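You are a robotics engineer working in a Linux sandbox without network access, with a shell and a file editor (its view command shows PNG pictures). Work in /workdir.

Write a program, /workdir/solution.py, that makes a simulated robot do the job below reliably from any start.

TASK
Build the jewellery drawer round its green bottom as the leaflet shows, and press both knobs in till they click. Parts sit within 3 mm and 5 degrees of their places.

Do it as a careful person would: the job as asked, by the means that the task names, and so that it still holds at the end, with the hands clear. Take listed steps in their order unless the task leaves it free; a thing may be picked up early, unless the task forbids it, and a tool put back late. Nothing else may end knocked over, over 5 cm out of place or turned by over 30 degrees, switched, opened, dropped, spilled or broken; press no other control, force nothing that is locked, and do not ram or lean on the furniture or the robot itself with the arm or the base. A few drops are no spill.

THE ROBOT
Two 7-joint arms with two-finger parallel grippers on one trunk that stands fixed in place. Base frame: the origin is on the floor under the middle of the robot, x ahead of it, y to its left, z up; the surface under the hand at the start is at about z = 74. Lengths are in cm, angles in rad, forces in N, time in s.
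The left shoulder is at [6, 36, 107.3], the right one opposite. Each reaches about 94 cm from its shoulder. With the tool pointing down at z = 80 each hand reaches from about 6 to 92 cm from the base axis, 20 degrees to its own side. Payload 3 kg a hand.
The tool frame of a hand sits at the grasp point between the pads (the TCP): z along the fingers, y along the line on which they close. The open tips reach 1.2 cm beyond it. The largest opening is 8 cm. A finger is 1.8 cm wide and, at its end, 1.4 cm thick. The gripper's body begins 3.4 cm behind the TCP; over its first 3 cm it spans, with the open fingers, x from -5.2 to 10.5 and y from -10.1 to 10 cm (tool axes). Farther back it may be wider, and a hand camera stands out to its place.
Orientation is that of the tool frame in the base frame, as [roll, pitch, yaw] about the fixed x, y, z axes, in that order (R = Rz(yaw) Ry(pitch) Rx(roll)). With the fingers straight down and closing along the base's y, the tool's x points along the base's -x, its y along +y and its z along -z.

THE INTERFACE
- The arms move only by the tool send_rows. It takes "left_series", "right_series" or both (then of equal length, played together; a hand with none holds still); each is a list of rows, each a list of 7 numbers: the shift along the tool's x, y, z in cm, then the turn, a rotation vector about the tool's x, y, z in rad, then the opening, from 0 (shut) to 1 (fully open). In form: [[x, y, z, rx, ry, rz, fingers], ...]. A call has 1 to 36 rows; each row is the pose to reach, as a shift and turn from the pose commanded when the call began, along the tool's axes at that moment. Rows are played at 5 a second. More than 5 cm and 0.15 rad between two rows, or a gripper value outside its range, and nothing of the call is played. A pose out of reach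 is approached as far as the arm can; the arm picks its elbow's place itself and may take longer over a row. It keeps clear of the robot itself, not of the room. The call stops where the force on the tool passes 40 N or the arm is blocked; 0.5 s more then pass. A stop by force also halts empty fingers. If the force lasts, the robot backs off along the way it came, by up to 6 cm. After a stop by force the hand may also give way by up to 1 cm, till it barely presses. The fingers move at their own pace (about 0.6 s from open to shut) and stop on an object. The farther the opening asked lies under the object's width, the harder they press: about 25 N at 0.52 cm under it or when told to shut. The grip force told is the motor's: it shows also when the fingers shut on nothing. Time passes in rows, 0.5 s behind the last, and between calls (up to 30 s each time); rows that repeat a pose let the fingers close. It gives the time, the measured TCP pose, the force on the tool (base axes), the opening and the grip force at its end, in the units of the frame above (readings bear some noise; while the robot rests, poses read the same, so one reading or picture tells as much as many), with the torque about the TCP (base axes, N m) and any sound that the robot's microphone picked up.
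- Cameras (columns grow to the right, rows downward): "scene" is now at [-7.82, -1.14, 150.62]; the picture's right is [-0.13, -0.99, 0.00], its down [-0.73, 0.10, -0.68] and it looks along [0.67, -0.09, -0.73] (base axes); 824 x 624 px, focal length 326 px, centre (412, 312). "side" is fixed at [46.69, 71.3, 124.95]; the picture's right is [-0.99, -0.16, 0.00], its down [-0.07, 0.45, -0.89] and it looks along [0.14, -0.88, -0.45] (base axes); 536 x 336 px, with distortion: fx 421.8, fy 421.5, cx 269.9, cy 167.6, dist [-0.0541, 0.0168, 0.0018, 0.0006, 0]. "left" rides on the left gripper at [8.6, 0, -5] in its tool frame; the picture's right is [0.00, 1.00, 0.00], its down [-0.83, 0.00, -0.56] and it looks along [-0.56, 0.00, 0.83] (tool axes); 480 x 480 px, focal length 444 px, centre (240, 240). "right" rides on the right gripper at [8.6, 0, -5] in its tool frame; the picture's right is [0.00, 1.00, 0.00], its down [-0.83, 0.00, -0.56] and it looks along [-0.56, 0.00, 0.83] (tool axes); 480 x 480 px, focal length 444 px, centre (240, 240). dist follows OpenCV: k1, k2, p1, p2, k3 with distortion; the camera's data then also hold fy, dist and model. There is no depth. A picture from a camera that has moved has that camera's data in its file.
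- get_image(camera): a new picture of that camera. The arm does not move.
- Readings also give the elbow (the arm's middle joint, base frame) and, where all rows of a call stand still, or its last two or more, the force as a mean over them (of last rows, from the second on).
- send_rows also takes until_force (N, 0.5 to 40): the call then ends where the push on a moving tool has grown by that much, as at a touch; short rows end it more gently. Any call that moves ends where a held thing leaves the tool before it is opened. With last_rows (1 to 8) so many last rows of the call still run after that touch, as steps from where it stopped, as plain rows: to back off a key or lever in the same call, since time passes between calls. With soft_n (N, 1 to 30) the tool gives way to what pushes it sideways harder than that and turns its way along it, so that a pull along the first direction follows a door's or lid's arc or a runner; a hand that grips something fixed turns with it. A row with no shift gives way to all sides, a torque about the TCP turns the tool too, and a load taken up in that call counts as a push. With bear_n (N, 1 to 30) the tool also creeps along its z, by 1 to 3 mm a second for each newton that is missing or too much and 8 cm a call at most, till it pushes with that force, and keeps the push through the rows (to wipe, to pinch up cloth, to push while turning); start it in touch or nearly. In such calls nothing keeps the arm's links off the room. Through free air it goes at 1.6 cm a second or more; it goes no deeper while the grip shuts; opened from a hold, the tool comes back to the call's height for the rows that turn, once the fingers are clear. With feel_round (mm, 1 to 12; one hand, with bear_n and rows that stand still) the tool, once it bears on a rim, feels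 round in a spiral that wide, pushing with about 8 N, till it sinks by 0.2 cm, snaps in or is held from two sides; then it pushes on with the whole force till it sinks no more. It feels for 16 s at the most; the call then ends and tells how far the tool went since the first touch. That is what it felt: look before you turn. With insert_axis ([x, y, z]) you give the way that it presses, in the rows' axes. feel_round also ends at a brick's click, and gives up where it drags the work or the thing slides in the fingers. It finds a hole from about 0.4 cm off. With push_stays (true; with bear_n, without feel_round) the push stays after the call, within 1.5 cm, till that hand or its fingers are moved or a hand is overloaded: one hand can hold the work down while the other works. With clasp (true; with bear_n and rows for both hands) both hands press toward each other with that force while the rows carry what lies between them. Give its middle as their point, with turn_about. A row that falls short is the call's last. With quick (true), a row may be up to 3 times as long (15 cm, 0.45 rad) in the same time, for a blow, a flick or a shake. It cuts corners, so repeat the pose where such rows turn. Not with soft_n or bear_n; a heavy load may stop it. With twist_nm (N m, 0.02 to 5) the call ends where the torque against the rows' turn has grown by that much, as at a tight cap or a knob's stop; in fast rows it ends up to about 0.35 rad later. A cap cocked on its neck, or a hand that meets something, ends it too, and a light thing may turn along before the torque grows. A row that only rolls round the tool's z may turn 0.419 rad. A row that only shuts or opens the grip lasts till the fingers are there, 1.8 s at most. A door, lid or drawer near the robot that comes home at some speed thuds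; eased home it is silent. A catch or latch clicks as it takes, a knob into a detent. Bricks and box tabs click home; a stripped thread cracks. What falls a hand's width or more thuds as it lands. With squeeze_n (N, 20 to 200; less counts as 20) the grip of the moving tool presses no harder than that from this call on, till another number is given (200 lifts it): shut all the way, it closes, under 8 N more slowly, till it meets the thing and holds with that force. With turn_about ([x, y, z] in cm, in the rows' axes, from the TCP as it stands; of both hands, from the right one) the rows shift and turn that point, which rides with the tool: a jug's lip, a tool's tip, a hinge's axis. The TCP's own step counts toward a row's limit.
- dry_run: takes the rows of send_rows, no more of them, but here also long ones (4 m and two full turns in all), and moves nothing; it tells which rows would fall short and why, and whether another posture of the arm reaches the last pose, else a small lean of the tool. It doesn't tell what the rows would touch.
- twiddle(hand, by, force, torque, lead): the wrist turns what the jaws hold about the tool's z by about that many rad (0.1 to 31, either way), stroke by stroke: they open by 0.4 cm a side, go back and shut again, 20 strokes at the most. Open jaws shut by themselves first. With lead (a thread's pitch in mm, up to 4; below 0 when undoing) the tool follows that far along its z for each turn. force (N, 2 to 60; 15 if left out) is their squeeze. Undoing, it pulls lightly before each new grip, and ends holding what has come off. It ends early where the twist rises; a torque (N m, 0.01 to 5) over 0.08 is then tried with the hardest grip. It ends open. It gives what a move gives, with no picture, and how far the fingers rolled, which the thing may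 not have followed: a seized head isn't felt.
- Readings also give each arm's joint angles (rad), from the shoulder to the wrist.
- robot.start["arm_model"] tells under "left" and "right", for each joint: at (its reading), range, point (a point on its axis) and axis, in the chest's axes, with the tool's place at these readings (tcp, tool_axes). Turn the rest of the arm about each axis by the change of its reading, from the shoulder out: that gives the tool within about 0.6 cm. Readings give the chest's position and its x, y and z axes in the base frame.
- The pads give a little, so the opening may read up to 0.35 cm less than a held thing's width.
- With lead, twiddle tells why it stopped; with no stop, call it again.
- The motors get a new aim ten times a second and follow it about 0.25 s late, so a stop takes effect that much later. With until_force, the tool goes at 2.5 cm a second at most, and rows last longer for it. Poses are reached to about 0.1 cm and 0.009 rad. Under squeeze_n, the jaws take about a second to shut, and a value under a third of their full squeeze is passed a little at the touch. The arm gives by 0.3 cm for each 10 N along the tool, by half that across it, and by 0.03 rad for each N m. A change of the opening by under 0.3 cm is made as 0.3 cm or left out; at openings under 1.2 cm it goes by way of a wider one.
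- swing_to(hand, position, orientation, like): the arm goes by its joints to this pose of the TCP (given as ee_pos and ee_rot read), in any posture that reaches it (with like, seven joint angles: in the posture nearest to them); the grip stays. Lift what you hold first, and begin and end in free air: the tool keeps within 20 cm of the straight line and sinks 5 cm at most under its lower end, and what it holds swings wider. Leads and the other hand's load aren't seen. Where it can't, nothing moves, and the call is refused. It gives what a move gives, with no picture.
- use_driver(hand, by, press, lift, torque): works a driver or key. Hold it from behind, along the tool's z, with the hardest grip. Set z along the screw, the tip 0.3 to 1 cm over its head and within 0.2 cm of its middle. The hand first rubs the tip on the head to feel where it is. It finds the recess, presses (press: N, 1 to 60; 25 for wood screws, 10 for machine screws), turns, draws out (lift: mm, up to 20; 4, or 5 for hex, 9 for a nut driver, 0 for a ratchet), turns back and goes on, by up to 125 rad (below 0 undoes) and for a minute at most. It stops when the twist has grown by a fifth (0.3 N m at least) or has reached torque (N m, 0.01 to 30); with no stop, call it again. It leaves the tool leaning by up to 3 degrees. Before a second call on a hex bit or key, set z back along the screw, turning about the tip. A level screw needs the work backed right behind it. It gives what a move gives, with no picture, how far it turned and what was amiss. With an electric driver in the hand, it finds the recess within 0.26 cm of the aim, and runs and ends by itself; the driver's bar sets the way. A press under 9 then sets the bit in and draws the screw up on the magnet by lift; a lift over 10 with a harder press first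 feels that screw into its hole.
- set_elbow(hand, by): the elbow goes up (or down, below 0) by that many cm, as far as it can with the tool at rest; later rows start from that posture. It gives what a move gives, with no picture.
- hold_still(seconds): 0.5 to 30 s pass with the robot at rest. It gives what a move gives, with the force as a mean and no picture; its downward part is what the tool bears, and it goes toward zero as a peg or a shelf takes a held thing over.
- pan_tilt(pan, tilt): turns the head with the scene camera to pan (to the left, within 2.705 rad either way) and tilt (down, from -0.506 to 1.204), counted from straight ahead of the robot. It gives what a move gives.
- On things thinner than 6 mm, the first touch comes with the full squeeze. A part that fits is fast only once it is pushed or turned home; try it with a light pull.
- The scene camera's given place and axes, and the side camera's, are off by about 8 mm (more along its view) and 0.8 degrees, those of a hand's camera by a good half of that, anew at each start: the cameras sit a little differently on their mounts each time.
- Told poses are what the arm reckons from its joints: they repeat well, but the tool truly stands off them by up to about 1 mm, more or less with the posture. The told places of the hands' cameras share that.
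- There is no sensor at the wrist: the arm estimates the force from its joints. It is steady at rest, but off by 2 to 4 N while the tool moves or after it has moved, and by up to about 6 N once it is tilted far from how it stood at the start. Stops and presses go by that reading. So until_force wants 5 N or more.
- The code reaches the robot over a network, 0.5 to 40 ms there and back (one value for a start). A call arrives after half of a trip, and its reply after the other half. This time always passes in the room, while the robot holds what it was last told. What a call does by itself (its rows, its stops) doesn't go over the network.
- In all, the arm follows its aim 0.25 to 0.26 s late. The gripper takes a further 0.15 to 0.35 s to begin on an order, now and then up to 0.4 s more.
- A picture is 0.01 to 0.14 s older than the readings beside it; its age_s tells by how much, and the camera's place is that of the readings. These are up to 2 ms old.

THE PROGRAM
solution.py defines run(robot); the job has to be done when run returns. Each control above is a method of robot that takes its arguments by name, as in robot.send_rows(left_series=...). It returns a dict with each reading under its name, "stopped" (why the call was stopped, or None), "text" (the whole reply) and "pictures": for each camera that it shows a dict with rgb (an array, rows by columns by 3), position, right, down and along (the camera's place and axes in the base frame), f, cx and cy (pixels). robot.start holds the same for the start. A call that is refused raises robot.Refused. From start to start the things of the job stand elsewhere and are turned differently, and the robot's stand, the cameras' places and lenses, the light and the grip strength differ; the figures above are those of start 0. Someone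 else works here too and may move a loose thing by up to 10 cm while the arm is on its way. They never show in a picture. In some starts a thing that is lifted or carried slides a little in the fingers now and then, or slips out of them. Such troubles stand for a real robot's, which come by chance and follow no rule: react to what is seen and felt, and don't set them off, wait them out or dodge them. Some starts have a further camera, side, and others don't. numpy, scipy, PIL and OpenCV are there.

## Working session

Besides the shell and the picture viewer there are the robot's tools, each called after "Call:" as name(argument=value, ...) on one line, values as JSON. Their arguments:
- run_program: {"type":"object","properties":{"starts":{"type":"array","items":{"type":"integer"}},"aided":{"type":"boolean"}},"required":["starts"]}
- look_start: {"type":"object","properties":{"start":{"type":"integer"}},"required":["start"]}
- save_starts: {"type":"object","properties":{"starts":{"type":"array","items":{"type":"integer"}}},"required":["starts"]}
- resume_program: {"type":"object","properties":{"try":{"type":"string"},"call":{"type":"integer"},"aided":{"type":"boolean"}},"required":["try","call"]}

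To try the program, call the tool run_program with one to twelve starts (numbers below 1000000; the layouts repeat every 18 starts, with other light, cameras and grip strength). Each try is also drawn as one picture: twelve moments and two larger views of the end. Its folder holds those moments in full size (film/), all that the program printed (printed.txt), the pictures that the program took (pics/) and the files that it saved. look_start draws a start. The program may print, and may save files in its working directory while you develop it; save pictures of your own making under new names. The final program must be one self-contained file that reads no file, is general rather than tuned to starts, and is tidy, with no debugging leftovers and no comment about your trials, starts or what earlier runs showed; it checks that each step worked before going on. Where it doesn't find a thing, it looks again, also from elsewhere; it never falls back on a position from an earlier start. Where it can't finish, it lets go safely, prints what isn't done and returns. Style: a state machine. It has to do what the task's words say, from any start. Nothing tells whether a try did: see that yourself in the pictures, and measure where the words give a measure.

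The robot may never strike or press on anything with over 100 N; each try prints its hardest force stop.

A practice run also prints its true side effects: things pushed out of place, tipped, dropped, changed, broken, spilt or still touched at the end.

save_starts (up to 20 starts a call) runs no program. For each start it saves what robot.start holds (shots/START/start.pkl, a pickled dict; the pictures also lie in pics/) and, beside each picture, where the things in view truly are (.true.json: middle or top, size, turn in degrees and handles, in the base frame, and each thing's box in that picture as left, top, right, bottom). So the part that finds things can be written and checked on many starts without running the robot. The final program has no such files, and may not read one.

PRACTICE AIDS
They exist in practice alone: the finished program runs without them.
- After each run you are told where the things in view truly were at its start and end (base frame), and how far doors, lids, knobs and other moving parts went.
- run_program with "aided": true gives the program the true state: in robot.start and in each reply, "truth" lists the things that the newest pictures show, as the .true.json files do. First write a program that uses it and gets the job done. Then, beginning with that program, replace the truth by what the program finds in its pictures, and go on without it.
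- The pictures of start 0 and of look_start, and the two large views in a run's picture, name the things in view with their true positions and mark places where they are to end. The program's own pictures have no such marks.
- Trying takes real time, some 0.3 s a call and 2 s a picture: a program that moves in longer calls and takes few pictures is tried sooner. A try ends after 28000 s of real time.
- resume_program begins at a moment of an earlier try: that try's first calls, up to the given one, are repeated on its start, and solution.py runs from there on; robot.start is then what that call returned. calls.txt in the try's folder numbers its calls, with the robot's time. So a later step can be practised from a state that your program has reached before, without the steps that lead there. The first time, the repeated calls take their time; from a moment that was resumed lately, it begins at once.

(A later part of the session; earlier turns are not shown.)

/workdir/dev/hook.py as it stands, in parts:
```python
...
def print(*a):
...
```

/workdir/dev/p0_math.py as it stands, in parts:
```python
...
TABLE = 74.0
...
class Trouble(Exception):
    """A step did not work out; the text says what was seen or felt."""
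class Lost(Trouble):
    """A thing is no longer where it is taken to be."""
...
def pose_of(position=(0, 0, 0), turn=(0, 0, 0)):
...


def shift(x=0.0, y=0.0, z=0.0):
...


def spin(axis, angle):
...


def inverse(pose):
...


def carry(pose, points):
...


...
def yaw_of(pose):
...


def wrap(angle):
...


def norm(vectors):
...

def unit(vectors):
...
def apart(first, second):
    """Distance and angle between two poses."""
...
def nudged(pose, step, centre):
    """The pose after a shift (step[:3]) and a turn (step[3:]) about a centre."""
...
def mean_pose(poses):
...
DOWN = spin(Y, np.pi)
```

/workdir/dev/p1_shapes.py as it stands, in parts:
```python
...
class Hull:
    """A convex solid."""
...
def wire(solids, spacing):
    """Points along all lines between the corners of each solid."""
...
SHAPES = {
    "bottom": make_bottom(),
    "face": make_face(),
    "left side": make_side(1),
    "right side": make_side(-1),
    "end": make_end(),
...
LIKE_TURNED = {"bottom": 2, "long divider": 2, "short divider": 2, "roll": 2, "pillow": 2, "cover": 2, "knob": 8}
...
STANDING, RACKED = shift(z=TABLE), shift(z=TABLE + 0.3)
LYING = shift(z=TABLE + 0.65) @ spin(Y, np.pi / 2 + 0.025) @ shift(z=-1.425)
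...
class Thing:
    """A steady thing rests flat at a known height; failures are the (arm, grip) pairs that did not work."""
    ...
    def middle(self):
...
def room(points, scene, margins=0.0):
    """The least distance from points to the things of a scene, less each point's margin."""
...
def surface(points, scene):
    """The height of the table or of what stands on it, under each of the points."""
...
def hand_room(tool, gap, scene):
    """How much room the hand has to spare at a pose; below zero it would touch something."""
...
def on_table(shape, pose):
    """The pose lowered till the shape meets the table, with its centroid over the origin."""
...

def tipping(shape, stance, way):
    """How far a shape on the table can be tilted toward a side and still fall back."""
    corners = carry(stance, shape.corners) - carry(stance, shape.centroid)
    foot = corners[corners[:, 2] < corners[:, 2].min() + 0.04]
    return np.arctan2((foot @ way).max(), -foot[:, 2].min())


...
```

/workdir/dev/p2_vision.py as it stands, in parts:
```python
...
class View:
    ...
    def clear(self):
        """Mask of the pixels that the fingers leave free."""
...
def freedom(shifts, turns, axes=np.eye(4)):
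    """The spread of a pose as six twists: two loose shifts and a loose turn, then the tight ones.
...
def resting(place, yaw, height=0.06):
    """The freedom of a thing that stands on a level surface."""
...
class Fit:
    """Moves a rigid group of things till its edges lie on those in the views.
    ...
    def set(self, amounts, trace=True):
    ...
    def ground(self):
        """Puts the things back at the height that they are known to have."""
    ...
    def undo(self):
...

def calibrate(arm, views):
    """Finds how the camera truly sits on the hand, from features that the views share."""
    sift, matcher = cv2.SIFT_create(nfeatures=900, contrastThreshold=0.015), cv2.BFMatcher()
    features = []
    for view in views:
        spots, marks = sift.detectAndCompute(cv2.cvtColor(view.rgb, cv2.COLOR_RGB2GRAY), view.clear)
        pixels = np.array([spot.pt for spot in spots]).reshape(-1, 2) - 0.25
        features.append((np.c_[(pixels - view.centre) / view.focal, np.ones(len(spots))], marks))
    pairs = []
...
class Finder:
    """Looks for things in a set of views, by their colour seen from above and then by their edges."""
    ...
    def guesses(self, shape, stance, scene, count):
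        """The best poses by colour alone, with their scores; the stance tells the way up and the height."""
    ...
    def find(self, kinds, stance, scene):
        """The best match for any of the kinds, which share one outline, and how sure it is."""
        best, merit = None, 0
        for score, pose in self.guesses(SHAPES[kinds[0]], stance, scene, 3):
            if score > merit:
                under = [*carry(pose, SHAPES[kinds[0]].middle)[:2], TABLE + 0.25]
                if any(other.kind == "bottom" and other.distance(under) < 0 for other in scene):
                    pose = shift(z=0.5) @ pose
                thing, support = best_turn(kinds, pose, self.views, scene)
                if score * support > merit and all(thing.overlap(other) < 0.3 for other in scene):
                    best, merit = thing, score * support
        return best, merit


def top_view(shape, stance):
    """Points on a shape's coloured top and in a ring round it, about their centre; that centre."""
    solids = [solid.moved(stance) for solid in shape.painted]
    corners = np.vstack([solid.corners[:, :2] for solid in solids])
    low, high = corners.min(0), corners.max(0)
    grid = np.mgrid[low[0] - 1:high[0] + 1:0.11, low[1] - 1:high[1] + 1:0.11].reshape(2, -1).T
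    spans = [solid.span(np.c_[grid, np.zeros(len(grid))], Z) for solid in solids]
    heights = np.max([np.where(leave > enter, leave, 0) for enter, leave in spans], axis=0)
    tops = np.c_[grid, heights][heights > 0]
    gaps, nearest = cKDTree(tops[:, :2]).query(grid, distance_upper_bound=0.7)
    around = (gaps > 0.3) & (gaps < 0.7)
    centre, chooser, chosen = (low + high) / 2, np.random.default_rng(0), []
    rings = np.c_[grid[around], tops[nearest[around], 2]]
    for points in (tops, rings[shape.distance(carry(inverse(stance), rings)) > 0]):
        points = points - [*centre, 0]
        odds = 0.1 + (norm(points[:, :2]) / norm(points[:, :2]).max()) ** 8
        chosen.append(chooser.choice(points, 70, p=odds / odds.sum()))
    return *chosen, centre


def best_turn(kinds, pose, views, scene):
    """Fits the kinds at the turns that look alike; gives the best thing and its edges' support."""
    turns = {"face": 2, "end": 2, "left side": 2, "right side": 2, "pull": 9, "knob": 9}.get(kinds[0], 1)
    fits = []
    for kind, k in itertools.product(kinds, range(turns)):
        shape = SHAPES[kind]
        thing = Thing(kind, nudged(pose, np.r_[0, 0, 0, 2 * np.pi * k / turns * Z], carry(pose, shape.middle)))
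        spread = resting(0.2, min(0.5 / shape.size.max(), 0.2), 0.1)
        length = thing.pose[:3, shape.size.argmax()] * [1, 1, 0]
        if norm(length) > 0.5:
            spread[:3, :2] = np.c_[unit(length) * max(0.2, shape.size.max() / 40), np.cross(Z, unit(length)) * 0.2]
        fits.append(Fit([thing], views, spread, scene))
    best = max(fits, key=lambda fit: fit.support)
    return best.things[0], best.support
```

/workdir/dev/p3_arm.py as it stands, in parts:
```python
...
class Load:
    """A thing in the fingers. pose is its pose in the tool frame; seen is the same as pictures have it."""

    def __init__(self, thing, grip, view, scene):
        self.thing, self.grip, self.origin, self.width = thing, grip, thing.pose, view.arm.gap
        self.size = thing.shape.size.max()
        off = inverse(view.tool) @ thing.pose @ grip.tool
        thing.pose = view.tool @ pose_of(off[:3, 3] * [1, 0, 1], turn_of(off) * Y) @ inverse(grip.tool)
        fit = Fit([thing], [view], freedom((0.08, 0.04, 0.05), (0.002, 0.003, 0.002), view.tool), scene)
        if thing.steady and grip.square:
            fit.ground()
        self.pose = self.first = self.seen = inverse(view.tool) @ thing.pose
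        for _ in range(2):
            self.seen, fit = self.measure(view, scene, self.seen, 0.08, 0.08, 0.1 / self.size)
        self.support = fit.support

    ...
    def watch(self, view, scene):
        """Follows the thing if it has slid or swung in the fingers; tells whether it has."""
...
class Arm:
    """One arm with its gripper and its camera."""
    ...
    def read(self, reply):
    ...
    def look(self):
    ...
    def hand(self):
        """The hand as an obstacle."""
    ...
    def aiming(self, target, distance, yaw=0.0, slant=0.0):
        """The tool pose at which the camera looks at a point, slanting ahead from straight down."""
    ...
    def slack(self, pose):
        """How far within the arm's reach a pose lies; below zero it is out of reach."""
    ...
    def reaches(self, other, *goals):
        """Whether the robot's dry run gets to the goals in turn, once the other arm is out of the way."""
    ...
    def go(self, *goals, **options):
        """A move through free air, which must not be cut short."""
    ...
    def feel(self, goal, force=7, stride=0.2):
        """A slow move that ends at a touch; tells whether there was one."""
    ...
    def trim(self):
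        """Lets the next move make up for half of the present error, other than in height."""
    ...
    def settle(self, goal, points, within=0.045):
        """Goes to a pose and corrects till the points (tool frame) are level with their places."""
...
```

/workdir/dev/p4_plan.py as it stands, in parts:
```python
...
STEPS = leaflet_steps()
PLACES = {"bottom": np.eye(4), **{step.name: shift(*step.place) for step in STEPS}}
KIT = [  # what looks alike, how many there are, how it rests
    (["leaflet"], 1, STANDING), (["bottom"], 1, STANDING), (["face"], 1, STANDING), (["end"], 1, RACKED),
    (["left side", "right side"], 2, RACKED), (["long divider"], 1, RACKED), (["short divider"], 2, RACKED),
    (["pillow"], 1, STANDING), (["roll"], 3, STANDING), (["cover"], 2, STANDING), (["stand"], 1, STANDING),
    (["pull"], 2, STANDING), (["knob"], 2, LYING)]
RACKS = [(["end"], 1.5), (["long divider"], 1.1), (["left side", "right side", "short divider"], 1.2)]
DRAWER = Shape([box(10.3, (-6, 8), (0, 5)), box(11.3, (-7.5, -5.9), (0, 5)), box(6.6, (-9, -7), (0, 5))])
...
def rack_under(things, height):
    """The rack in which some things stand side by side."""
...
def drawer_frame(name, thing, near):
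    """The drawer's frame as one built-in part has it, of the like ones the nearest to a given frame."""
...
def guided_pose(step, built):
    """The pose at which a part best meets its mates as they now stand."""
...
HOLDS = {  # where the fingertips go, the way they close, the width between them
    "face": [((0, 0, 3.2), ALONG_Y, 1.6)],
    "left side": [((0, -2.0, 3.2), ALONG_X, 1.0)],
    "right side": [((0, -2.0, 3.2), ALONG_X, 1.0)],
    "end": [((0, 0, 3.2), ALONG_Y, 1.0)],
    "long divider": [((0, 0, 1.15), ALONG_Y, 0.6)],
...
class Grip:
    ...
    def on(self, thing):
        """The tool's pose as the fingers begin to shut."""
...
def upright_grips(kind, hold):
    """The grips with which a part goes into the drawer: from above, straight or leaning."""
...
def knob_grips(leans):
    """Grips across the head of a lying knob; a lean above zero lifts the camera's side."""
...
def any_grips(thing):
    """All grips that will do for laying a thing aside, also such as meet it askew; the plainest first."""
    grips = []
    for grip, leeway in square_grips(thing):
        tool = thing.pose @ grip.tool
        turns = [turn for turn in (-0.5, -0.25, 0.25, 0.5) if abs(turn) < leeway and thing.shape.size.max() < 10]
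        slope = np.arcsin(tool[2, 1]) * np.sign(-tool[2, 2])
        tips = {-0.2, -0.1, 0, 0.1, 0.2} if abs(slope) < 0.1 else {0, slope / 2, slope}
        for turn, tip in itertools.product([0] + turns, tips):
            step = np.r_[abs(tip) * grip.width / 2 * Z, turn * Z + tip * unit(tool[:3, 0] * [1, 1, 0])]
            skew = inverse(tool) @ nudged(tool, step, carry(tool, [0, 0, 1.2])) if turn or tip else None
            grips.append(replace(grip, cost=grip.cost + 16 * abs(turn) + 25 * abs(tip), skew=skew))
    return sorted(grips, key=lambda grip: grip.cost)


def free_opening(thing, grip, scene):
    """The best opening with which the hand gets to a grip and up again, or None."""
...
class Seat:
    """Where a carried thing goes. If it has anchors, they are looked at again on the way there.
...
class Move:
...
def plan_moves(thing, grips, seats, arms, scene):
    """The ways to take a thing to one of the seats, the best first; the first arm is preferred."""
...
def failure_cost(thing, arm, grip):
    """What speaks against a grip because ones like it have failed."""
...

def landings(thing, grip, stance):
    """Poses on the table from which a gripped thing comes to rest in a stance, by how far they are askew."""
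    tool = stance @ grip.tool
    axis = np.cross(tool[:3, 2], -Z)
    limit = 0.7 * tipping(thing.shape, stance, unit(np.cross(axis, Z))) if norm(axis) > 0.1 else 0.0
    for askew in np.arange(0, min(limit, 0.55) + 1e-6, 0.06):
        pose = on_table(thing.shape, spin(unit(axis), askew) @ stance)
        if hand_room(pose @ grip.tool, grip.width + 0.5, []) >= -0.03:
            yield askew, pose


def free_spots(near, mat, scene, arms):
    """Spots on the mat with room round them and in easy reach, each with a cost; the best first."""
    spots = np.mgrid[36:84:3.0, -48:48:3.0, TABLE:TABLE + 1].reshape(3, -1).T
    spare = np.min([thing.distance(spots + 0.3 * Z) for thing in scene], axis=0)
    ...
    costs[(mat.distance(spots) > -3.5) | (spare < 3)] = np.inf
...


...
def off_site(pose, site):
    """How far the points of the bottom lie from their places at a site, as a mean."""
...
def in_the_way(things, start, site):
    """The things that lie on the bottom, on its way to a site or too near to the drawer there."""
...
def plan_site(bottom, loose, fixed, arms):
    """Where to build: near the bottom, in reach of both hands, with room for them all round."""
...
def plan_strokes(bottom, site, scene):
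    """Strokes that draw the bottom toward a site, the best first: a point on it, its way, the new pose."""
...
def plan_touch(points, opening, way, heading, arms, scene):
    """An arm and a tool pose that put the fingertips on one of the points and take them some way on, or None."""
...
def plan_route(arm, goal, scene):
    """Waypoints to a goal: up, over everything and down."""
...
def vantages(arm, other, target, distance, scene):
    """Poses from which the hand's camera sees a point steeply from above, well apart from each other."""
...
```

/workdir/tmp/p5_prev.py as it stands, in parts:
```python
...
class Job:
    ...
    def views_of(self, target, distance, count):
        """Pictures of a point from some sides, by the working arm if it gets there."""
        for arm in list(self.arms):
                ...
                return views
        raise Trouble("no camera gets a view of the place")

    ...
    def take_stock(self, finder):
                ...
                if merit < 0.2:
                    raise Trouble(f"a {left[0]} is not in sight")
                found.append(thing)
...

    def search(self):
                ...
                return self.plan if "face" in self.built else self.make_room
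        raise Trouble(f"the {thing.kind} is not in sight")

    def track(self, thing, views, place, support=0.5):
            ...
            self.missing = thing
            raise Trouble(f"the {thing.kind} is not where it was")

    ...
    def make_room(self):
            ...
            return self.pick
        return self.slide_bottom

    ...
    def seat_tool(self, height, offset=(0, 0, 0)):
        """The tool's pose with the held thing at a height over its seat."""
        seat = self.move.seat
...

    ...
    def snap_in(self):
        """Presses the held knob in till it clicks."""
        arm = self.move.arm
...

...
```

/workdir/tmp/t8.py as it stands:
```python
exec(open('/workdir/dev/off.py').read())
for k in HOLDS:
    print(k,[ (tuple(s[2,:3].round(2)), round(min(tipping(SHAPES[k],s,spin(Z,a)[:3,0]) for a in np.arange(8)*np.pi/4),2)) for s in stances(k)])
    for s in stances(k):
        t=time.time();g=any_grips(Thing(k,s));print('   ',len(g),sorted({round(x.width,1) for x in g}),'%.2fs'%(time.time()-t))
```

```bash
cd /workdir; python3 - <<'E'
p=open('dev/p1_shapes.py').read()
p=p[:p.index('def tipping(')]+'''def tipping(shape, stance, way=None):
    """How far a shape on the table can be tilted, toward one side or toward any, and still fall back."""
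    corners = carry(stance, shape.corners) - carry(stance, shape.centroid)
    rim = ConvexHull(corners[corners[:, 2] < corners[:, 2].min() + 0.04, :2], qhull_options="QJ").equations
    share = 1 if way is None else np.maximum(rim[:, :2] @ way[:2], 1e-6)
    return np.arctan2((-rim[:, 2] / share).min(), -corners[:, 2].min())


@functools.lru_cache(maxsize=None)
def stances(kind):
    """The ways in which a kind of thing can come to rest on the table, the most upright first."""
    shape = SHAPES[kind]
    if kind in ("knob", "bottom"):
        return [LYING, on_table(shape, DOWN)] if kind == "knob" else [STANDING]
    found = [on_table(shape, STANDING)]
    for normal in sorted(Hull(shape.corners).normals, key=lambda normal: normal[2]):
        axis = np.cross(normal, -Z)
        stance = on_table(shape, spin(unit(axis) if norm(axis) > 1e-3 else X, np.arccos(np.clip(-normal[2], -1, 1))))
        alike = [stance[2, :3] * [sign, sign, 1] for sign in (1, -1)[:LIKE_TURNED.get(kind, 1)]]
        top_heavy = normal[2] > 0.9 and shape.size[2] > shape.size.min()
        if (tipping(shape, stance) > 0.11 and not top_heavy
                and max(up @ other[2, :3] for up in alike for other in found) < 0.99):
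            found.append(stance)
    return found


def settled(shape, pose, scene):
    """The pose that a shape takes when it is let down on the table and on what stands there."""
    points = wire(shape.solids, 0.6)
    for _ in range(2):
        centre = carry(pose, shape.centroid)
        levers = carry(pose, points) - centre
        above = centre[2] + levers[:, 2] - surface(centre + levers - 0.3 * unit(levers), scene)
        rise, slope_x, slope_y = linprog([1, 0, 0], -np.c_[np.ones(len(levers)), levers[:, :2]], above,
                                         bounds=[(None, None), (-0.5, 0.5), (-0.5, 0.5)]).x
        pose = nudged(pose, np.r_[0, 0, rise, np.arctan([slope_y, -slope_x]), 0], centre)
    return pose
'''
open('dev/p1_shapes.py','w').write(p)
p=open('dev/p4_plan.py').read()
p=p.replace("slope = np.arcsin(tool[2, 1]) * np.sign(-tool[2, 2])","slope = np.arcsin(tool[2, 1])")
open('dev/p4_plan.py','w').write(p)

p=open('dev/p2_vision.py').read()
p=p.replace('''def calibrate(arm, views):''','''def refit(thing, views, scene, reach, lengthwise=0.0):
    """Measures a thing that lies within about the reach of its pose, or some more along its length."""
    size = thing.shape.size
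    length = thing.pose[:3, size.argmax()]
    axes, turn = spin(Z, np.arctan2(length[1], length[0])), min(2.5 * reach / size.max(), 0.2)
    along = max(reach, lengthwise * norm(length[:2]))
    if thing.steady:
        return Fit([thing], views, freedom((along, reach, min(0.09, 0.9 * reach)), (1e-5, 1e-5, turn), axes), scene).ground()
    roll, less = min(1.5 * reach / np.median(size), 0.2), 0.3 * reach
    for shifts, turns in (((along, reach, less), (0.3 * roll, 0.3 * turn, turn)),
                          ((0.9 * less, less, reach), (roll, 0.3 * turn, 0.3 * turn)),
                          ((less, 0.9 * less, reach), (0.3 * turn, turn, 0.3 * turn)),
                          ((less, less, 0.9 * less), (0.3 * roll, 0.3 * turn, 0.3 * turn))):
        fit = Fit([thing], views, freedom(shifts, turns, axes), scene)
    return fit


def calibrate(arm, views):''')
p=p.replace('''                    best, merit = thing, score * support
        return best, merit
''','''                    best, merit = thing, score * support
        return best, merit

    def sightings(self, kind, scene):
        """Poses at which a kind's colour shows, in any stance and also on top of things; the best first."""
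        shape, found = SHAPES[kind], []
        for stance, height in itertools.product(stances(kind), (0, 1.3, 3, 5)):
            found += [(score, pose) for score, pose in self.guesses(shape, shift(z=height) @ stance, scene, 3)
                      if surface(carry(pose, shape.skin), scene).max() > TABLE + height - 0.9]
        return [pose for _, pose in sorted(found, key=lambda pair: -pair[0])]

    def match(self, kind, poses, scene):
        """The best match from any of the poses, resting flat or leaning, and its edges' support."""
        shape, matches = SHAPES[kind], [(None, 0.0)]
        for pose in poses:
            rest = settled(shape, pose, scene)
            floor = surface(carry(pose, [shape.centroid]), scene)[0]
            flat = shift(z=floor - carry(pose, shape.corners)[:, 2].min()) @ pose
            matches.append(best_turn([kind], flat, self.views, scene, floor < TABLE + 0.6))
            if max(apart(rest, flat)) > 0.1:
                matches.append(best_turn([kind], rest, self.views, scene, False))
        return max(matches, key=lambda pair: pair[1] - 0.05 * bool(pair[0] and not pair[0].steady))
''')
p=p[:p.index('def best_turn(')]+'''def best_turn(kinds, pose, views, scene, steady=True):
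    """Fits the kinds at the turns that look alike; gives the best thing and its edges' support."""
    upright = pose[2, 2] > 0.8
    turns = 9 if kinds[0] == ("pull" if upright else "knob") else 1 if upright and kinds[0] in LIKE_TURNED else 2
    fits = []
    for kind, k in itertools.product(kinds, range(turns)):
        shape = SHAPES[kind]
        normal = pose[:3, np.abs(pose[2, :3]).argmax()]
        axis = Z if steady else normal * np.sign(normal[2])
        start = nudged(pose, np.r_[0, 0, 0, 2 * np.pi * k / turns * axis], carry(pose, shape.middle))
        fits.append(refit(Thing(kind, start, steady=steady), views, scene, 0.2 if steady else 0.3, shape.size.max() / 40))
    best = max(fits, key=lambda fit: fit.support)
    return best.things[0], best.support
'''
open('dev/p2_vision.py','w').write(p)
E
cat > dev/p5_job.py <<'E'


# ---------------------------------------------------------------------------------------- the job

class State(enum.Enum):
    """The states of the job; each names the method of Job that carries it out."""
    SURVEY = "survey"
    REVIEW = "review"
    SEARCH = "search"
    PLAN = "plan"
    SLIDE_BOTTOM = "slide_bottom"
    PICK = "pick"
    HOLD_OUT = "hold_out"
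    SET_DOWN = "set_down"
    APPROACH = "approach"
    ALIGN = "align"
    LOWER = "lower"
    SNAP_IN = "snap_in"
    LET_GO = "let_go"
    PRESS_HOME = "press_home"
    CHECK = "check"
    PUT_BACK = "put_back"
    RELEASE = "release"
    FINISH = "finish"
    DONE = "done"


class Job:
    """The state machine. Each state returns the next one, or raises Trouble and leaves that to recover."""

    ROUNDS, TROUBLES = 24, 10  # what one step of the leaflet may take at the most
    NUDGES = ((0, 0), (0, 0), (0.08, 0), (-0.08, 0), (0, 0.08), (0, -0.08))

    def __init__(self, robot):
        self.arms = [Arm(robot, "left"), Arm(robot, "right")]
        self.fixed, self.loose, self.built, self.missing = [], [], {}, []
        self.mat = self.site = self.move = self.doubtful = None
        self.approved, self.clicked, self.proud = set(), set(), {}
        self.rounds, self.troubles, self.overviews = collections.Counter(), collections.Counter(), 0

    def run(self, state=State.SURVEY):
        while state is not State.DONE:
            try:
                state = getattr(self, state.value)()
            except Exception as trouble:
                state = self.recover(state, trouble)
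        undone = [step.name for step in STEPS if not self.done(step)]
        print("Not done: " + ", ".join(undone) if undone else "The drawer is built and both knobs have clicked.")

    @property
    def arm(self):
        """The working arm."""
        return self.arms[0]

    @property
    def scene(self):
        things = [*self.fixed, *self.loose, *self.built.values()]
        return [thing for thing in things if thing not in self.missing] + [arm.hand() for arm in self.arms[1:] if arm.load]

    @property
    def step(self):
        """The first step of the leaflet whose part is not in the drawer."""
        return next((step for step in STEPS if step.name not in self.built), None)

    @property
    def task(self):
        return self.step.name if self.step else "last check"

    @property
    def bottom(self):
        return self.built["bottom"]

    def done(self, step):
        return step.name in self.approved and (step.kind != "knob" or step.name in self.clicked)

    def others(self, thing):
        return [other for other in self.scene if other is not thing]

    # -- getting about

    def use(self, arm):
        """Makes an arm the working one, with the other out of the way unless it holds something out."""
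        if arm is not self.arm:
            if not self.arm.load:
                self.travel(self.arm.rest)
            self.arms.reverse()
        return arm

    def partner(self, arm):
        return self.arms[arm is self.arm]

    def travel(self, goal):
        arm = self.arm
        route = plan_route(arm, goal, self.others(arm.load and arm.load.thing))
        if apart(arm.aim, route[0])[0] > 0.1:
            arm.go(route[0], stride=1.5, dwell=0)
        low = apart(route[-2], goal)[0] > 0.1
        arm.go(*route[1:-1], stride=3.0 if arm.load else 4.0, dwell=0 if low else 2)
        if low:
            arm.go(goal, stride=1.2, dwell=2)

    def views_of(self, target, distance, count):
        """Pictures of a point from some sides, by the working arm if it gets there."""
        options = []
        for arm in self.arms:
            if not options or len(options[0][1]) < count:
                options.append((arm, list(itertools.islice(vantages(arm, self.partner(arm), target, distance, self.scene), count))))
        arm, poses = max(options, key=lambda option: len(option[1]))
        if not poses:
            raise Trouble("no camera gets a view of the place")
        self.use(arm).opening = 8.0
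        views = []
        for pose in poses:
            self.travel(pose)
            views.append(arm.look())
        return views

    def overview(self):
        """Pictures of the whole table by both hands, from above all that stands on it; each time from other places."""
        dx, dy, twist = ((0, 0, 0), (-3, 4, 0.3), (-2, -3, -0.3))[self.overviews % 3]
        self.overviews += 1
        views = []
        for arm in self.arms:
            arm.opening = 8.0
            arm.move(shift(z=max(105 - arm.pose[2, 3], 0)) @ arm.aim, arm.rest)
        for arm in self.arms:
            for x, y, distance, yaw, slant in (
                    (45, 33, 39.5, 0, 0), (62, 33, 39.5, 0, 0.1), (82, 33, 42, 0, 0.42), (80, 10, 42.5, 0, 0.46),
                    (62, 10, 40, 0, 0.15), (45, 10, 39.5, 0, 0), (56, 8, 41, -1.3, 0.2), (64, 5, 44, -2.4, 0.5),
                    (72, 15, 44, -0.6, 0.55), (66, 28, 42, 1.0, 0.3)):
                target = (x + dx, (y + dy) * arm.side, TABLE)
                arm.move(arm.aiming(target, distance, (yaw + twist * (not yaw)) * arm.side, slant), dwell=2)
                views.append(arm.look())
            arm.go(arm.rest)
        return views

    # -- states: finding things

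    def survey(self):
        """Calibrates the hand cameras and finds the whole kit."""
        views = self.overview()
        for arm in self.arms:
            own = [view for view in views if view.arm is arm]
            arm.mount = mean_pose([inverse(view.tool) @ view.told for view in own])
            calibrate(arm, own)
        self.take_stock(Finder(views))
        return State.PLAN

    def take_stock(self, finder):
        found, racks = [], []
        for kinds, count, stance in KIT:
            left = list(kinds)
            for _ in range(count):
                thing, merit = finder.find(left, stance, found + racks)
                if merit < 0.2 / self.overviews:
                    raise Trouble(f"a {left[0]} is not in sight")
                found.append(thing)
                if len(left) > 1:
                    left.remove(thing.kind)
            for members, height in RACKS:
                if kinds[0] == members[-1]:
                    racks.append(rack_under([thing for thing in found if thing.kind in members], height))
        self.mat = finder.mat
        self.fixed = racks + [thing for thing in found if thing.kind in ("leaflet", "stand")]
        self.loose = [thing for thing in found if thing.kind in HOLDS]
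        self.built = {"bottom": next(thing for thing in found if thing.kind == "bottom")}
        self.bottom.pose = self.bottom.pose @ spin(Z, np.pi * (self.bottom.pose[0, 1] < 0))

    def review(self):
        """Looks over the whole table for things that are no longer where they were."""
        views, scene = self.overview(), self.scene
        for thing in self.loose:
            if thing not in self.missing and refit(replace(thing), views, scene, 0.1).support < 0.35:
                self.missing.append(thing)
        return State.PLAN if self.missing else State.CHECK

    def search(self):
        """Looks for a missing thing round its last place and then all over the table, and goes close to make sure."""
        thing, scene = self.missing[0], self.scene
        last = settled(thing.shape, thing.pose, scene)
        for wide in (False, True):
            views = self.overview() if wide else self.views_of([*thing.middle[:2], TABLE], 36, 3)
            places = []
            for pose in Finder(views, self.mat).sightings(thing.kind, scene) + [last]:
                place = carry(pose, thing.shape.middle)
                if len(places) < 3 and all(norm(place - earlier) > 5 for earlier in places):
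                    places.append(place)
                    finder = Finder(self.views_of(place, 20 + 0.55 * thing.shape.size.max(), 3), self.mat)
                    poses = [pose for pose in [last] + finder.sightings(thing.kind, scene)
                             if norm(carry(pose, thing.shape.middle) - place) < 5]
                    match, support = finder.match(thing.kind, poses[:10], scene)
                    if support > 0.5 - 0.02 * self.troubles[self.task]:
                        return self.found_again(thing, match)
        raise Trouble(f"the {thing.kind} is not in sight")

    def found_again(self, thing, match):
        print(f"found the {thing.kind} at {match.middle.round(1)}")
        self.missing.remove(thing)
        if norm(match.middle - thing.middle) > 1:
            thing.failures.clear()
        if thing is not self.bottom:
            thing.pose, thing.steady = match.pose, match.steady
            return State.PLAN
        ahead = thing.pose[:3, 1] if len(self.built) > 1 else X
        motion = match.pose @ spin(Z, np.pi * (match.pose[:3, 1] @ ahead < 0)) @ inverse(thing.pose)
        for part in self.built.values():
            part.pose = motion @ part.pose
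        self.site = None
        self.approved.clear()
        return State.CHECK

    def track(self, thing, views, reach):
        """Measures a resting thing anew, and makes sure that it is there."""
        start, lenience = thing.pose, 0.85 ** len(thing.failures)
        fit = refit(thing, views, self.scene, reach)
        if fit.support < 0.42 * lenience or (thing.steady and fit.weakest < 0.25 * lenience):
            thing.pose = start
            raise Lost(thing, "is not where it was")

    # -- states: deciding what comes next

    def plan(self):
        """Chooses between searching, clearing the site, sliding the bottom and the leaflet's next step."""
        step = self.step
        self.rounds[self.task] += 1
        if step is None or self.rounds[self.task] > self.ROUNDS or self.troubles[self.task] > self.TROUBLES:
            return State.FINISH
        if self.arm.load or self.arms[1].load:
            return self.begin(self.moves_from_hand(step))
        if self.missing:
            return State.SEARCH
        racks = [thing for thing in self.fixed if thing.kind == "rack"]
        free = [thing for thing in self.loose if room(thing.corners, racks) > -0.2]
        if len(self.built) > 1:
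            self.site = self.bottom.pose
        elif self.site is None:
            self.site = plan_site(self.bottom, free, self.fixed, self.arms)
        obstacles = in_the_way(free, self.bottom.pose, self.site)
        sited = len(self.built) > 1 or "bottom" in self.approved
        for thing in obstacles:
            if thing.kind != step.kind or not sited:
                return self.begin(self.moves_aside(thing, self.arms))
        if not sited:
            return State.SLIDE_BOTTOM
        things = sorted(obstacles or [thing for thing in self.loose if thing.kind == step.kind],
                        key=lambda thing: (len(thing.failures) // 3, not thing.upright, norm(thing.middle - self.site[:3, 3])))
        return self.begin(itertools.chain(
            *[self.moves_onward(thing, step, self.arms) for thing in things],
            *[moves for thing in things for moves in (self.moves_to_hand(thing), self.moves_aside(thing, self.arms, step))]))

    def begin(self, moves):
        """Takes the first of the moves that its arm can make."""
        for move in itertools.islice(moves, 40):
            pick, place = move.grip.on(move.thing), move.seat.locate() @ move.grip.tool
            goals = [pick @ shift(z=-9), pick, shift(z=move.seat.entry + 5) @ place, shift(z=move.seat.release) @ place]
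            if move.arm.reaches(self.partner(move.arm), *goals):
                self.move = move
                return State.PICK
        raise Trouble("the hands find no way to move the next part")

    def moves_onward(self, thing, step, arms):
        """Moves that take an upright part into the drawer, or a lying knob into the stand."""
        scene = self.others(thing)
        if thing.upright:
            count = LIKE_TURNED.get(step.kind, 1)
            seats = [Seat(lambda turn=turn: guided_pose(step, self.built) @ spin(Z, turn), list(self.built.values()),
                          step.entry, step.release, self.bottom.pose[:3, :2] @ step.dodge, step)
                     for turn in np.arange(count) * 2 * np.pi / count]
            yield from plan_moves(thing, upright_grips(step.kind, step.hold), seats, arms, scene)
        elif thing.kind == "knob" and abs(thing.pose[2, 2]) < 0.3:
            thing.pose = thing.pose @ spin(Z, np.arctan2(-thing.pose[2, 1], -thing.pose[2, 0]))
            for leans, askew in (((0.85, 0.75), 0.1), ((-0.5,), 0.12), ((0.65, -0.4), 0.22)):
                yield from itertools.islice(plan_moves(thing, knob_grips(leans), self.stand_seats(askew), arms, scene), 8)

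    def stand_seats(self, lean):
        """The free holes of the stand, for a knob that comes leaning toward the upright hand."""
        stand = next(thing for thing in self.fixed if thing.kind == "stand")
        askew, seats = shift(z=0.45) @ spin(Y, lean) @ shift(z=-0.45), []
        for x, turn in itertools.product((-2.5, 2.5), np.arange(12) * np.pi / 6):
            hole = shift(x, 0, 0.55) @ spin(Z, turn)
            if room(carry(stand.pose @ hole, [[0, 0, 1.4]]), self.loose) > 1:
                seats.append(Seat(lambda pose=hole @ askew: stand.pose @ pose, [stand], 0.7, 0.28, rests=inverse(askew)))
        return seats

    def moves_to_hand(self, thing):
        """Moves that take a lying board by its edges and hold it out upright for the other hand."""
        if thing.shape.size.max() < 10 or abs(thing.pose[2, 2]) > 0.7:
            return
        scene, length = self.others(thing), thing.shape.size.argmax()
        grips = [grip for grip in any_grips(thing) if abs(grip.tool[2, 1]) > 0.99
                 and abs(grip.tool[length, 3] - HOLDS[thing.kind][0][0][length]) > 5.9]
        for grip in self.usable(thing, grips, self.arms):
            for arm in self.arms:
                tools = [shift(x, y * arm.side, 92) @ spin(X, arm.side * np.pi / 2) @ spin(Z, roll)
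                         for x, y, roll in itertools.product((58, 50, 66), (0, 12, -12), (0, np.pi))]
                seats = [Seat(lambda pose=tool @ inverse(grip.tool): pose, offer=True,
                              cost=-0.1 * min(norm(tool[:2, 3] - self.site[:2, 3]), 20))
                         for tool in tools if (tool @ inverse(grip.tool))[2, 2] > 0]
                yield from itertools.islice(plan_moves(thing, [grip], seats, [arm], scene), 3)

    def moves_from_hand(self, step):
        """Moves by which the free hand takes over the board that the other holds out."""
        giver = next(arm for arm in self.arms if arm.load)
        thing, taker = giver.load.thing, self.use(self.partner(giver))
        if thing.kind == step.kind:
            yield from self.moves_onward(thing, step, [taker])
        yield from self.moves_aside(thing, [taker], grips=list(upright_grips(thing.kind, 0)))

    def usable(self, thing, grips, arms):
        """The first few of the grips that are in reach and have room."""
        scene = self.others(thing)
        return itertools.islice((grip for grip in grips if any(
            min(arm.slack(grip.on(thing)), arm.slack(grip.on(thing) @ shift(z=-9))) > 0 for arm in arms)
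            and (arms[0].load or free_opening(thing, grip, scene))), 6)

    def moves_aside(self, thing, arms, step=None, grips=None):
        """Moves that lay a thing on a free spot: more upright if that can be, and so that a step can go on."""
        scene = self.others(thing)
        grips = grips or any_grips(thing)
        grips = sorted(grips, key=lambda grip: grip.cost + min(failure_cost(thing, arm, grip) for arm in arms))
        crowd = scene + [Thing("drawer", pose, DRAWER) for pose in (self.site, self.bottom.pose) if pose is not None]
        spots, options = free_spots(thing.middle, self.mat, crowd, arms), stances(thing.kind)
        present = max(options, key=lambda stance: stance[2, :3] @ thing.pose[2, :3])
        for stance in [stance for stance in options if stance[2, 2] > present[2, 2] + 0.3] + [present]:
            landing = functools.lru_cache(lambda key: next(landings(thing, np.reshape(key, (4, 4)), stance), None))
            for grip in self.usable(thing, (grip for grip in grips if landing(tuple(grip.tool.flat))), arms):
                pose = landing(tuple(grip.tool.flat))
                seats = [Seat(lambda pose=pose_of(spot * [1, 1, 0], turn * Z) @ pose: pose, rests=inverse(pose) @ stance, cost=cost)
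                         for (cost, spot), turn in itertools.product(spots, np.arange(8) * np.pi / 4)]
                for move in itertools.islice(plan_moves(thing, [grip], seats, arms, scene), 60):
                    laid = Thing(thing.kind, move.seat.locate() @ move.seat.rests)
                    if (room(laid.skin, crowd) > 2.5 and self.mat.distance(laid.skin).max() < -1
                            and (not step or stance is not options[0] or self.leads_on(thing, laid.pose, step))):
                        yield move

    def leads_on(self, thing, pose, step):
        """Whether a step could go on if a thing lay at a pose."""
        before, thing.pose = thing.pose, pose
        move = next(self.moves_onward(thing, step, self.arms), None)
        thing.pose = before
        return move is not None

    # -- states: moving things

    def slide_bottom(self):
        """Draws the bottom to the site under the fingertips, stroke by stroke."""
        bottom = self.bottom
        for stroke in range(16):
            self.track(bottom, self.views_of(bottom.middle, 30, 1), 0.7 if stroke else 0.3)
            if off_site(bottom.pose, self.site) < 0.7:
                self.site = bottom.pose
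                self.approved.add("bottom")
                return State.CHECK
            scene = self.others(bottom)
            touches = ((plan_touch([point], 3.0, way, yaw_of(bottom.pose), self.arms, scene), way, pose)
                       for point, way, pose in plan_strokes(bottom, self.site, scene))
            touch, way, pose = next((option for option in touches if option[0]), (None, None, None))
            if not touch:
                break
            arm, tool = touch
            self.use(arm).opening = 3.0
            self.travel(shift(z=1.2) @ tool)
            if not arm.feel(shift(z=-0.6) @ tool, 6):
                raise Lost(bottom, "is not under the fingers")
            arm.move(shift(z=-0.35) @ arm.aim, stride=0.2)
            turn = wrap(yaw_of(pose) - yaw_of(bottom.pose))
            arm.move(nudged(arm.aim, np.r_[way, turn * Z], arm.aim[:3, 3]), stride=0.4)
            arm.go(shift(z=1.5) @ arm.aim, stride=0.4)
            bottom.pose = pose
        self.site = None
        raise Trouble("the bottom does not get to its site")

    def pick(self):
        """Goes in on a thing by the hand's camera and grips it."""
        thing, grip, seat = self.move.thing, self.move.grip, self.move.seat
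        arm, planned = self.use(self.move.arm), thing.middle
        arm.opening = 8.0
        self.travel(grip.on(thing) @ shift(z=-9))
        first = arm.look()
        self.track(thing, [first], 0.25)
        if norm(thing.middle - planned) > 0.5:
            return State.PLAN
        arm.opening = grip.opening
        arm.go(grip.on(thing) @ shift(z=-3.2), stride=1.2, dwell=3)
        self.track(thing, [first, arm.look()], 0.08)
        tool = grip.on(thing)
        arm.settle(tool @ shift(z=-2.2), np.zeros((1, 3)), 0.09)
        if arm.feel(tool, 8, 0.3) and apart(arm.pose, tool)[0] > 0.25:
            arm.go(arm.aim @ shift(z=-3), stride=1)
            raise Lost(thing, "is not free for the fingers")
        arm.grip(0, squeeze_n=25 if thing.shape.colour == "red" else 60)
        if not -0.4 < arm.gap - grip.width < 0.25:
            gap = arm.gap
            arm.grip(grip.opening)
            raise Lost(thing, f"is not in the fingers, which have shut to {gap:.1f} cm")
        giver, origin = self.arms[1], thing.pose
        if giver.load:
            origin = None
            giver.grip(8)
            giver.go(giver.aim @ shift(z=-8), giver.rest)
        arm.load = Load(thing, grip, origin, arm.look(), self.scene)
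        arm.go(shift(z=1.2) @ arm.aim, stride=0.3, dwell=0)
        return State.HOLD_OUT if seat.offer else State.APPROACH if seat.anchors else State.SET_DOWN

    def hold_out(self):
        """Holds a board upright in the air."""
        arm, load = self.arm, self.arm.load
        self.travel(self.move.seat.locate() @ inverse(load.pose))
        if load.watch(arm.look(), self.scene):
            self.travel(self.move.seat.locate() @ inverse(load.pose))
        load.thing.pose, load.thing.steady = arm.pose @ load.pose, False
        return State.PLAN

    def set_down(self):
        """Lowers the held thing onto a free spot till it touches."""
        arm, load, seat = self.arm, self.arm.load, self.move.seat
        tool, corners = seat.locate() @ inverse(load.first), load.thing.shape.corners
        sag = carry(tool @ load.first, corners)[:, 2].min() - carry(tool @ load.pose, corners)[:, 2].min()
        self.travel(shift(z=seat.entry + max(sag, 0)) @ tool)
        if arm.feel(shift(z=-0.4) @ tool, 6) and arm.pose[2, 3] > tool[2, 3] + 0.9:
            raise Trouble(f"something is in the way of the {load.thing.kind}")
        return State.LET_GO

    # -- states: fitting a part

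    def seat_tool(self, height):
        """The tool's pose with the held thing at a height over its seat."""
        seat = self.move.seat
        low = max(seat.release + 0.1, seat.entry - 1.6) if seat.entry > 1 else 0.05
        dodge = np.multiply(seat.dodge, np.clip((height - low) / max(seat.entry - 0.4 - low, 0.1), 0, 1))
        nudge = self.bottom.pose[:3, :2] @ self.NUDGES[self.move.attempt]
        return pose_of(height * Z + dodge + nudge) @ seat.locate() @ inverse(self.arm.load.pose)

    def height(self):
        """How far the held thing is over its seat."""
        return self.arm.pose[2, 3] - self.seat_tool(0)[2, 3]

    def sight_in(self):
        """Measures the held thing, and the seat's anchors in a new picture and the first."""
        load, anchors = self.arm.load, self.move.seat.anchors
        views = self.move.views = self.move.views[:1] + [self.arm.look()]
        load.watch(views[-1], self.scene)
        for view in views:
            view.load = Thing(load.thing.kind, view.tool @ load.pose)
        fit = Fit(anchors, views, resting(0.12, 0.004, 0.07), self.others(load.thing)).ground()
        if fit.support < 0.3:
            fit.undo()
            if self.move.seat.step:
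                raise Lost(self.bottom, "is not where it was")
            raise Trouble("the stand is not where it was")

    def approach(self):
        """Carries the part over its seat and looks at both."""
        self.travel(self.seat_tool(self.move.seat.entry + 5))
        self.move.views = []
        self.sight_in()
        return State.ALIGN

    def align(self):
        """Looks again from close by and brings the part exactly over its seat."""
        arm, seat = self.arm, self.move.seat
        arm.go(self.seat_tool(seat.entry + 0.9), stride=0.8, dwell=2)
        self.sight_in()
        if hand_room(self.seat_tool(seat.release), arm.gap, self.others(self.move.thing)) < -0.5:
            raise Trouble(f"the {self.move.thing.kind} sits too far askew in the fingers")
        arm.settle(self.seat_tool(seat.entry + 0.4), carry(arm.load.pose, self.move.thing.shape.bounds.corners))
        return State.LOWER

    def lower(self):
        """Lowers the part by feel, watching that it does not swing in the fingers; if it is caught, it is lifted again."""
        arm, move, seat = self.arm, self.move, self.move.seat
        arm.clicks, last, swung = 0, seat.release or -0.4, False
        for height in np.linspace(seat.entry + 0.4, last, 2 + int((seat.entry - last) / 0.9))[1:]:
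            arm.trim()
            touched = arm.feel(self.seat_tool(height))
            if arm.load.size > 10 or (seat.step and (touched or height == last)):
                swung = arm.load.watch(arm.look(), self.scene) and self.askew() > 0.2
            if touched or swung:
                break
        if seat.step and not swung and not seat.release and move.thing.kind != "knob":
            self.push_down(seat.step)
        if not swung and self.height() < seat.release + 0.45:
            return State.SNAP_IN if seat.step and move.thing.kind == "knob" else State.LET_GO
        print(f"the {move.thing.kind} is caught {self.height():.2f} cm over its seat")
        arm.go(shift(z=seat.entry + 0.7 - self.height()) @ arm.aim, stride=0.4, dwell=0)
        if move.attempt + 1 == len(self.NUDGES):
            raise Trouble(f"the {move.thing.kind} does not go in")
        move.attempt += 1
        return State.ALIGN

    def askew(self):
        """How far the held thing's ends or edges lie off their places, apart from its height."""
        corners = carry(self.arm.load.pose, self.move.thing.shape.bounds.corners)
        return norm(carry(self.arm.pose, corners) - carry(self.seat_tool(self.height()), corners)).max()

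    def push_down(self, step):
        """Seats a board that stands a little high: off the bottom's rim if it may rest on that, else by a push."""
        arm, outward = self.arm, self.bottom.pose[:3, :2] @ step.outward
        if 0.1 < self.height() < 1.2:
            arm.feel(self.seat_tool(-0.9), 14, 0.1)
        if 0.3 < self.height() < 0.8 and outward.any():
            arm.move(pose_of(0.3 * outward) @ arm.aim, stride=0.1)
            arm.feel(pose_of(0.3 * outward) @ self.seat_tool(-0.6), 10, 0.1)
            arm.feel(self.seat_tool(self.height()), 8, 0.1)

    def snap_in(self):
        """Presses the held knob in till it clicks."""
        arm = self.arm
        for force in (20, 30):
            if not arm.clicks:
                arm.feel(shift(z=-2) @ arm.aim, force, 0.1)
        if arm.clicks:
            self.clicked.add(self.move.seat.step.name)
        return State.LET_GO

    def let_go(self):
        """Opens the fingers and lifts the hand clear."""
        arm, thing, seat = self.arm, self.move.thing, self.move.seat
        thing.pose, thing.steady = seat.locate() @ seat.rests, True
        if seat.step:
            self.loose.remove(thing)
            self.built[seat.step.name] = thing
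        arm.grip(arm.gap + (0.55 if seat.anchors else 1.0))
        arm.go(shift(z=max(2.5, TABLE + 6.6 - arm.aim[2, 3])) @ arm.aim, stride=0.6, dwell=0)
        if not seat.step:
            if not seat.anchors and thing not in self.missing:
                self.track(thing, self.views_of(thing.middle, 20 + 0.55 * thing.shape.size.max(), 2), 0.3)
            return State.PLAN
        self.doubtful = seat.step
        return State.PRESS_HOME if thing.kind == "pull" or (thing.kind == "knob" and not arm.clicks) else State.CHECK

    def press_home(self):
        """Presses a part down with the shut fingertips, and feels how high it stands."""
        step = self.doubtful
        part, pose = self.built[step.name], guided_pose(step, self.built)
        size, force = part.shape.size, {"pull": 20, "knob": 30, "roll": 7, "pillow": 7}.get(step.kind, 14)
        along = np.eye(3)[size[:2].argmax()] * size[:2].max()
        self.proud[step.name] = 0.0
        for share in (-0.3, 0.3) if norm(along) > 6 else (0,):
            top = share * along + part.shape.high[2] * Z
            points = carry(pose, [top + [u, v, 0] for u, v in ((0, 0), (0, 0.4), (0, -0.4), (0.4, 0), (-0.4, 0))])
            touch = plan_touch(points, 0.0, np.zeros(3), yaw_of(pose), self.arms, self.others(part))
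            if touch:
                arm, tool = touch
                self.use(arm).grip(0, squeeze_n=20)
                self.travel(shift(z=max(step.entry, 2) + 0.6) @ tool)
                arm.clicks = 0
                arm.feel(shift(z=-0.6) @ tool, 6)
                if force > 7:
                    arm.feel(shift(z=-2) @ arm.aim, force, 0.1)
                self.proud[step.name] = max(self.proud[step.name], arm.pose[2, 3] - tool[2, 3])
                if arm.clicks:
                    self.clicked.add(step.name)
                arm.go(shift(z=2) @ arm.aim, stride=0.5, dwell=0)
        return State.CHECK

    # -- states: checking

    def check(self):
        """Looks at the drawer; presses down a part that stands high, and takes out one that is not in its place."""
        views = self.views_of(self.bottom.middle + 2 * Z, 27, 2)
        sure = [part for name, part in self.built.items() if name == "bottom" or name in self.approved]
        whole = Fit(list(self.built.values()), views, resting(0.2, 0.012, 0.08), self.scene)
        if whole.support < 0.3:
            whole.undo()
            raise Lost(self.bottom, "is not where it was")
        if "end" not in self.built:
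            Fit([self.bottom], views, resting(0.12, 0.008, 1e-4), self.scene)
        flaws = [(step, self.flaw(step, views)) for step in STEPS if step.name in self.built]
        whole.ground()
        for step, flaw in reversed(flaws):
            if not flaw:
                self.approved.add(step.name)
                continue
            print(f"the {step.name} {flaw}")
            self.approved.discard(step.name)
            if flaw == "stands high" and step.name not in self.proud:
                self.doubtful = step
                return State.PRESS_HOME
            if not any(mate[0] == step.name for later in STEPS if later.name in self.built for mate in later.mates):
                self.take_out(step)
        return State.PLAN

    def flaw(self, step, views):
        """Measures a built-in part, and tells what is wrong with it, if anything."""
        part, scene = self.built[step.name], self.others(self.built[step.name])
        size = part.shape.size.max()
        if step.name in self.approved and "end" in self.built:
            glance = Fit([replace(part)], views, resting(0.04, 0.05 / size, 0.03), scene)
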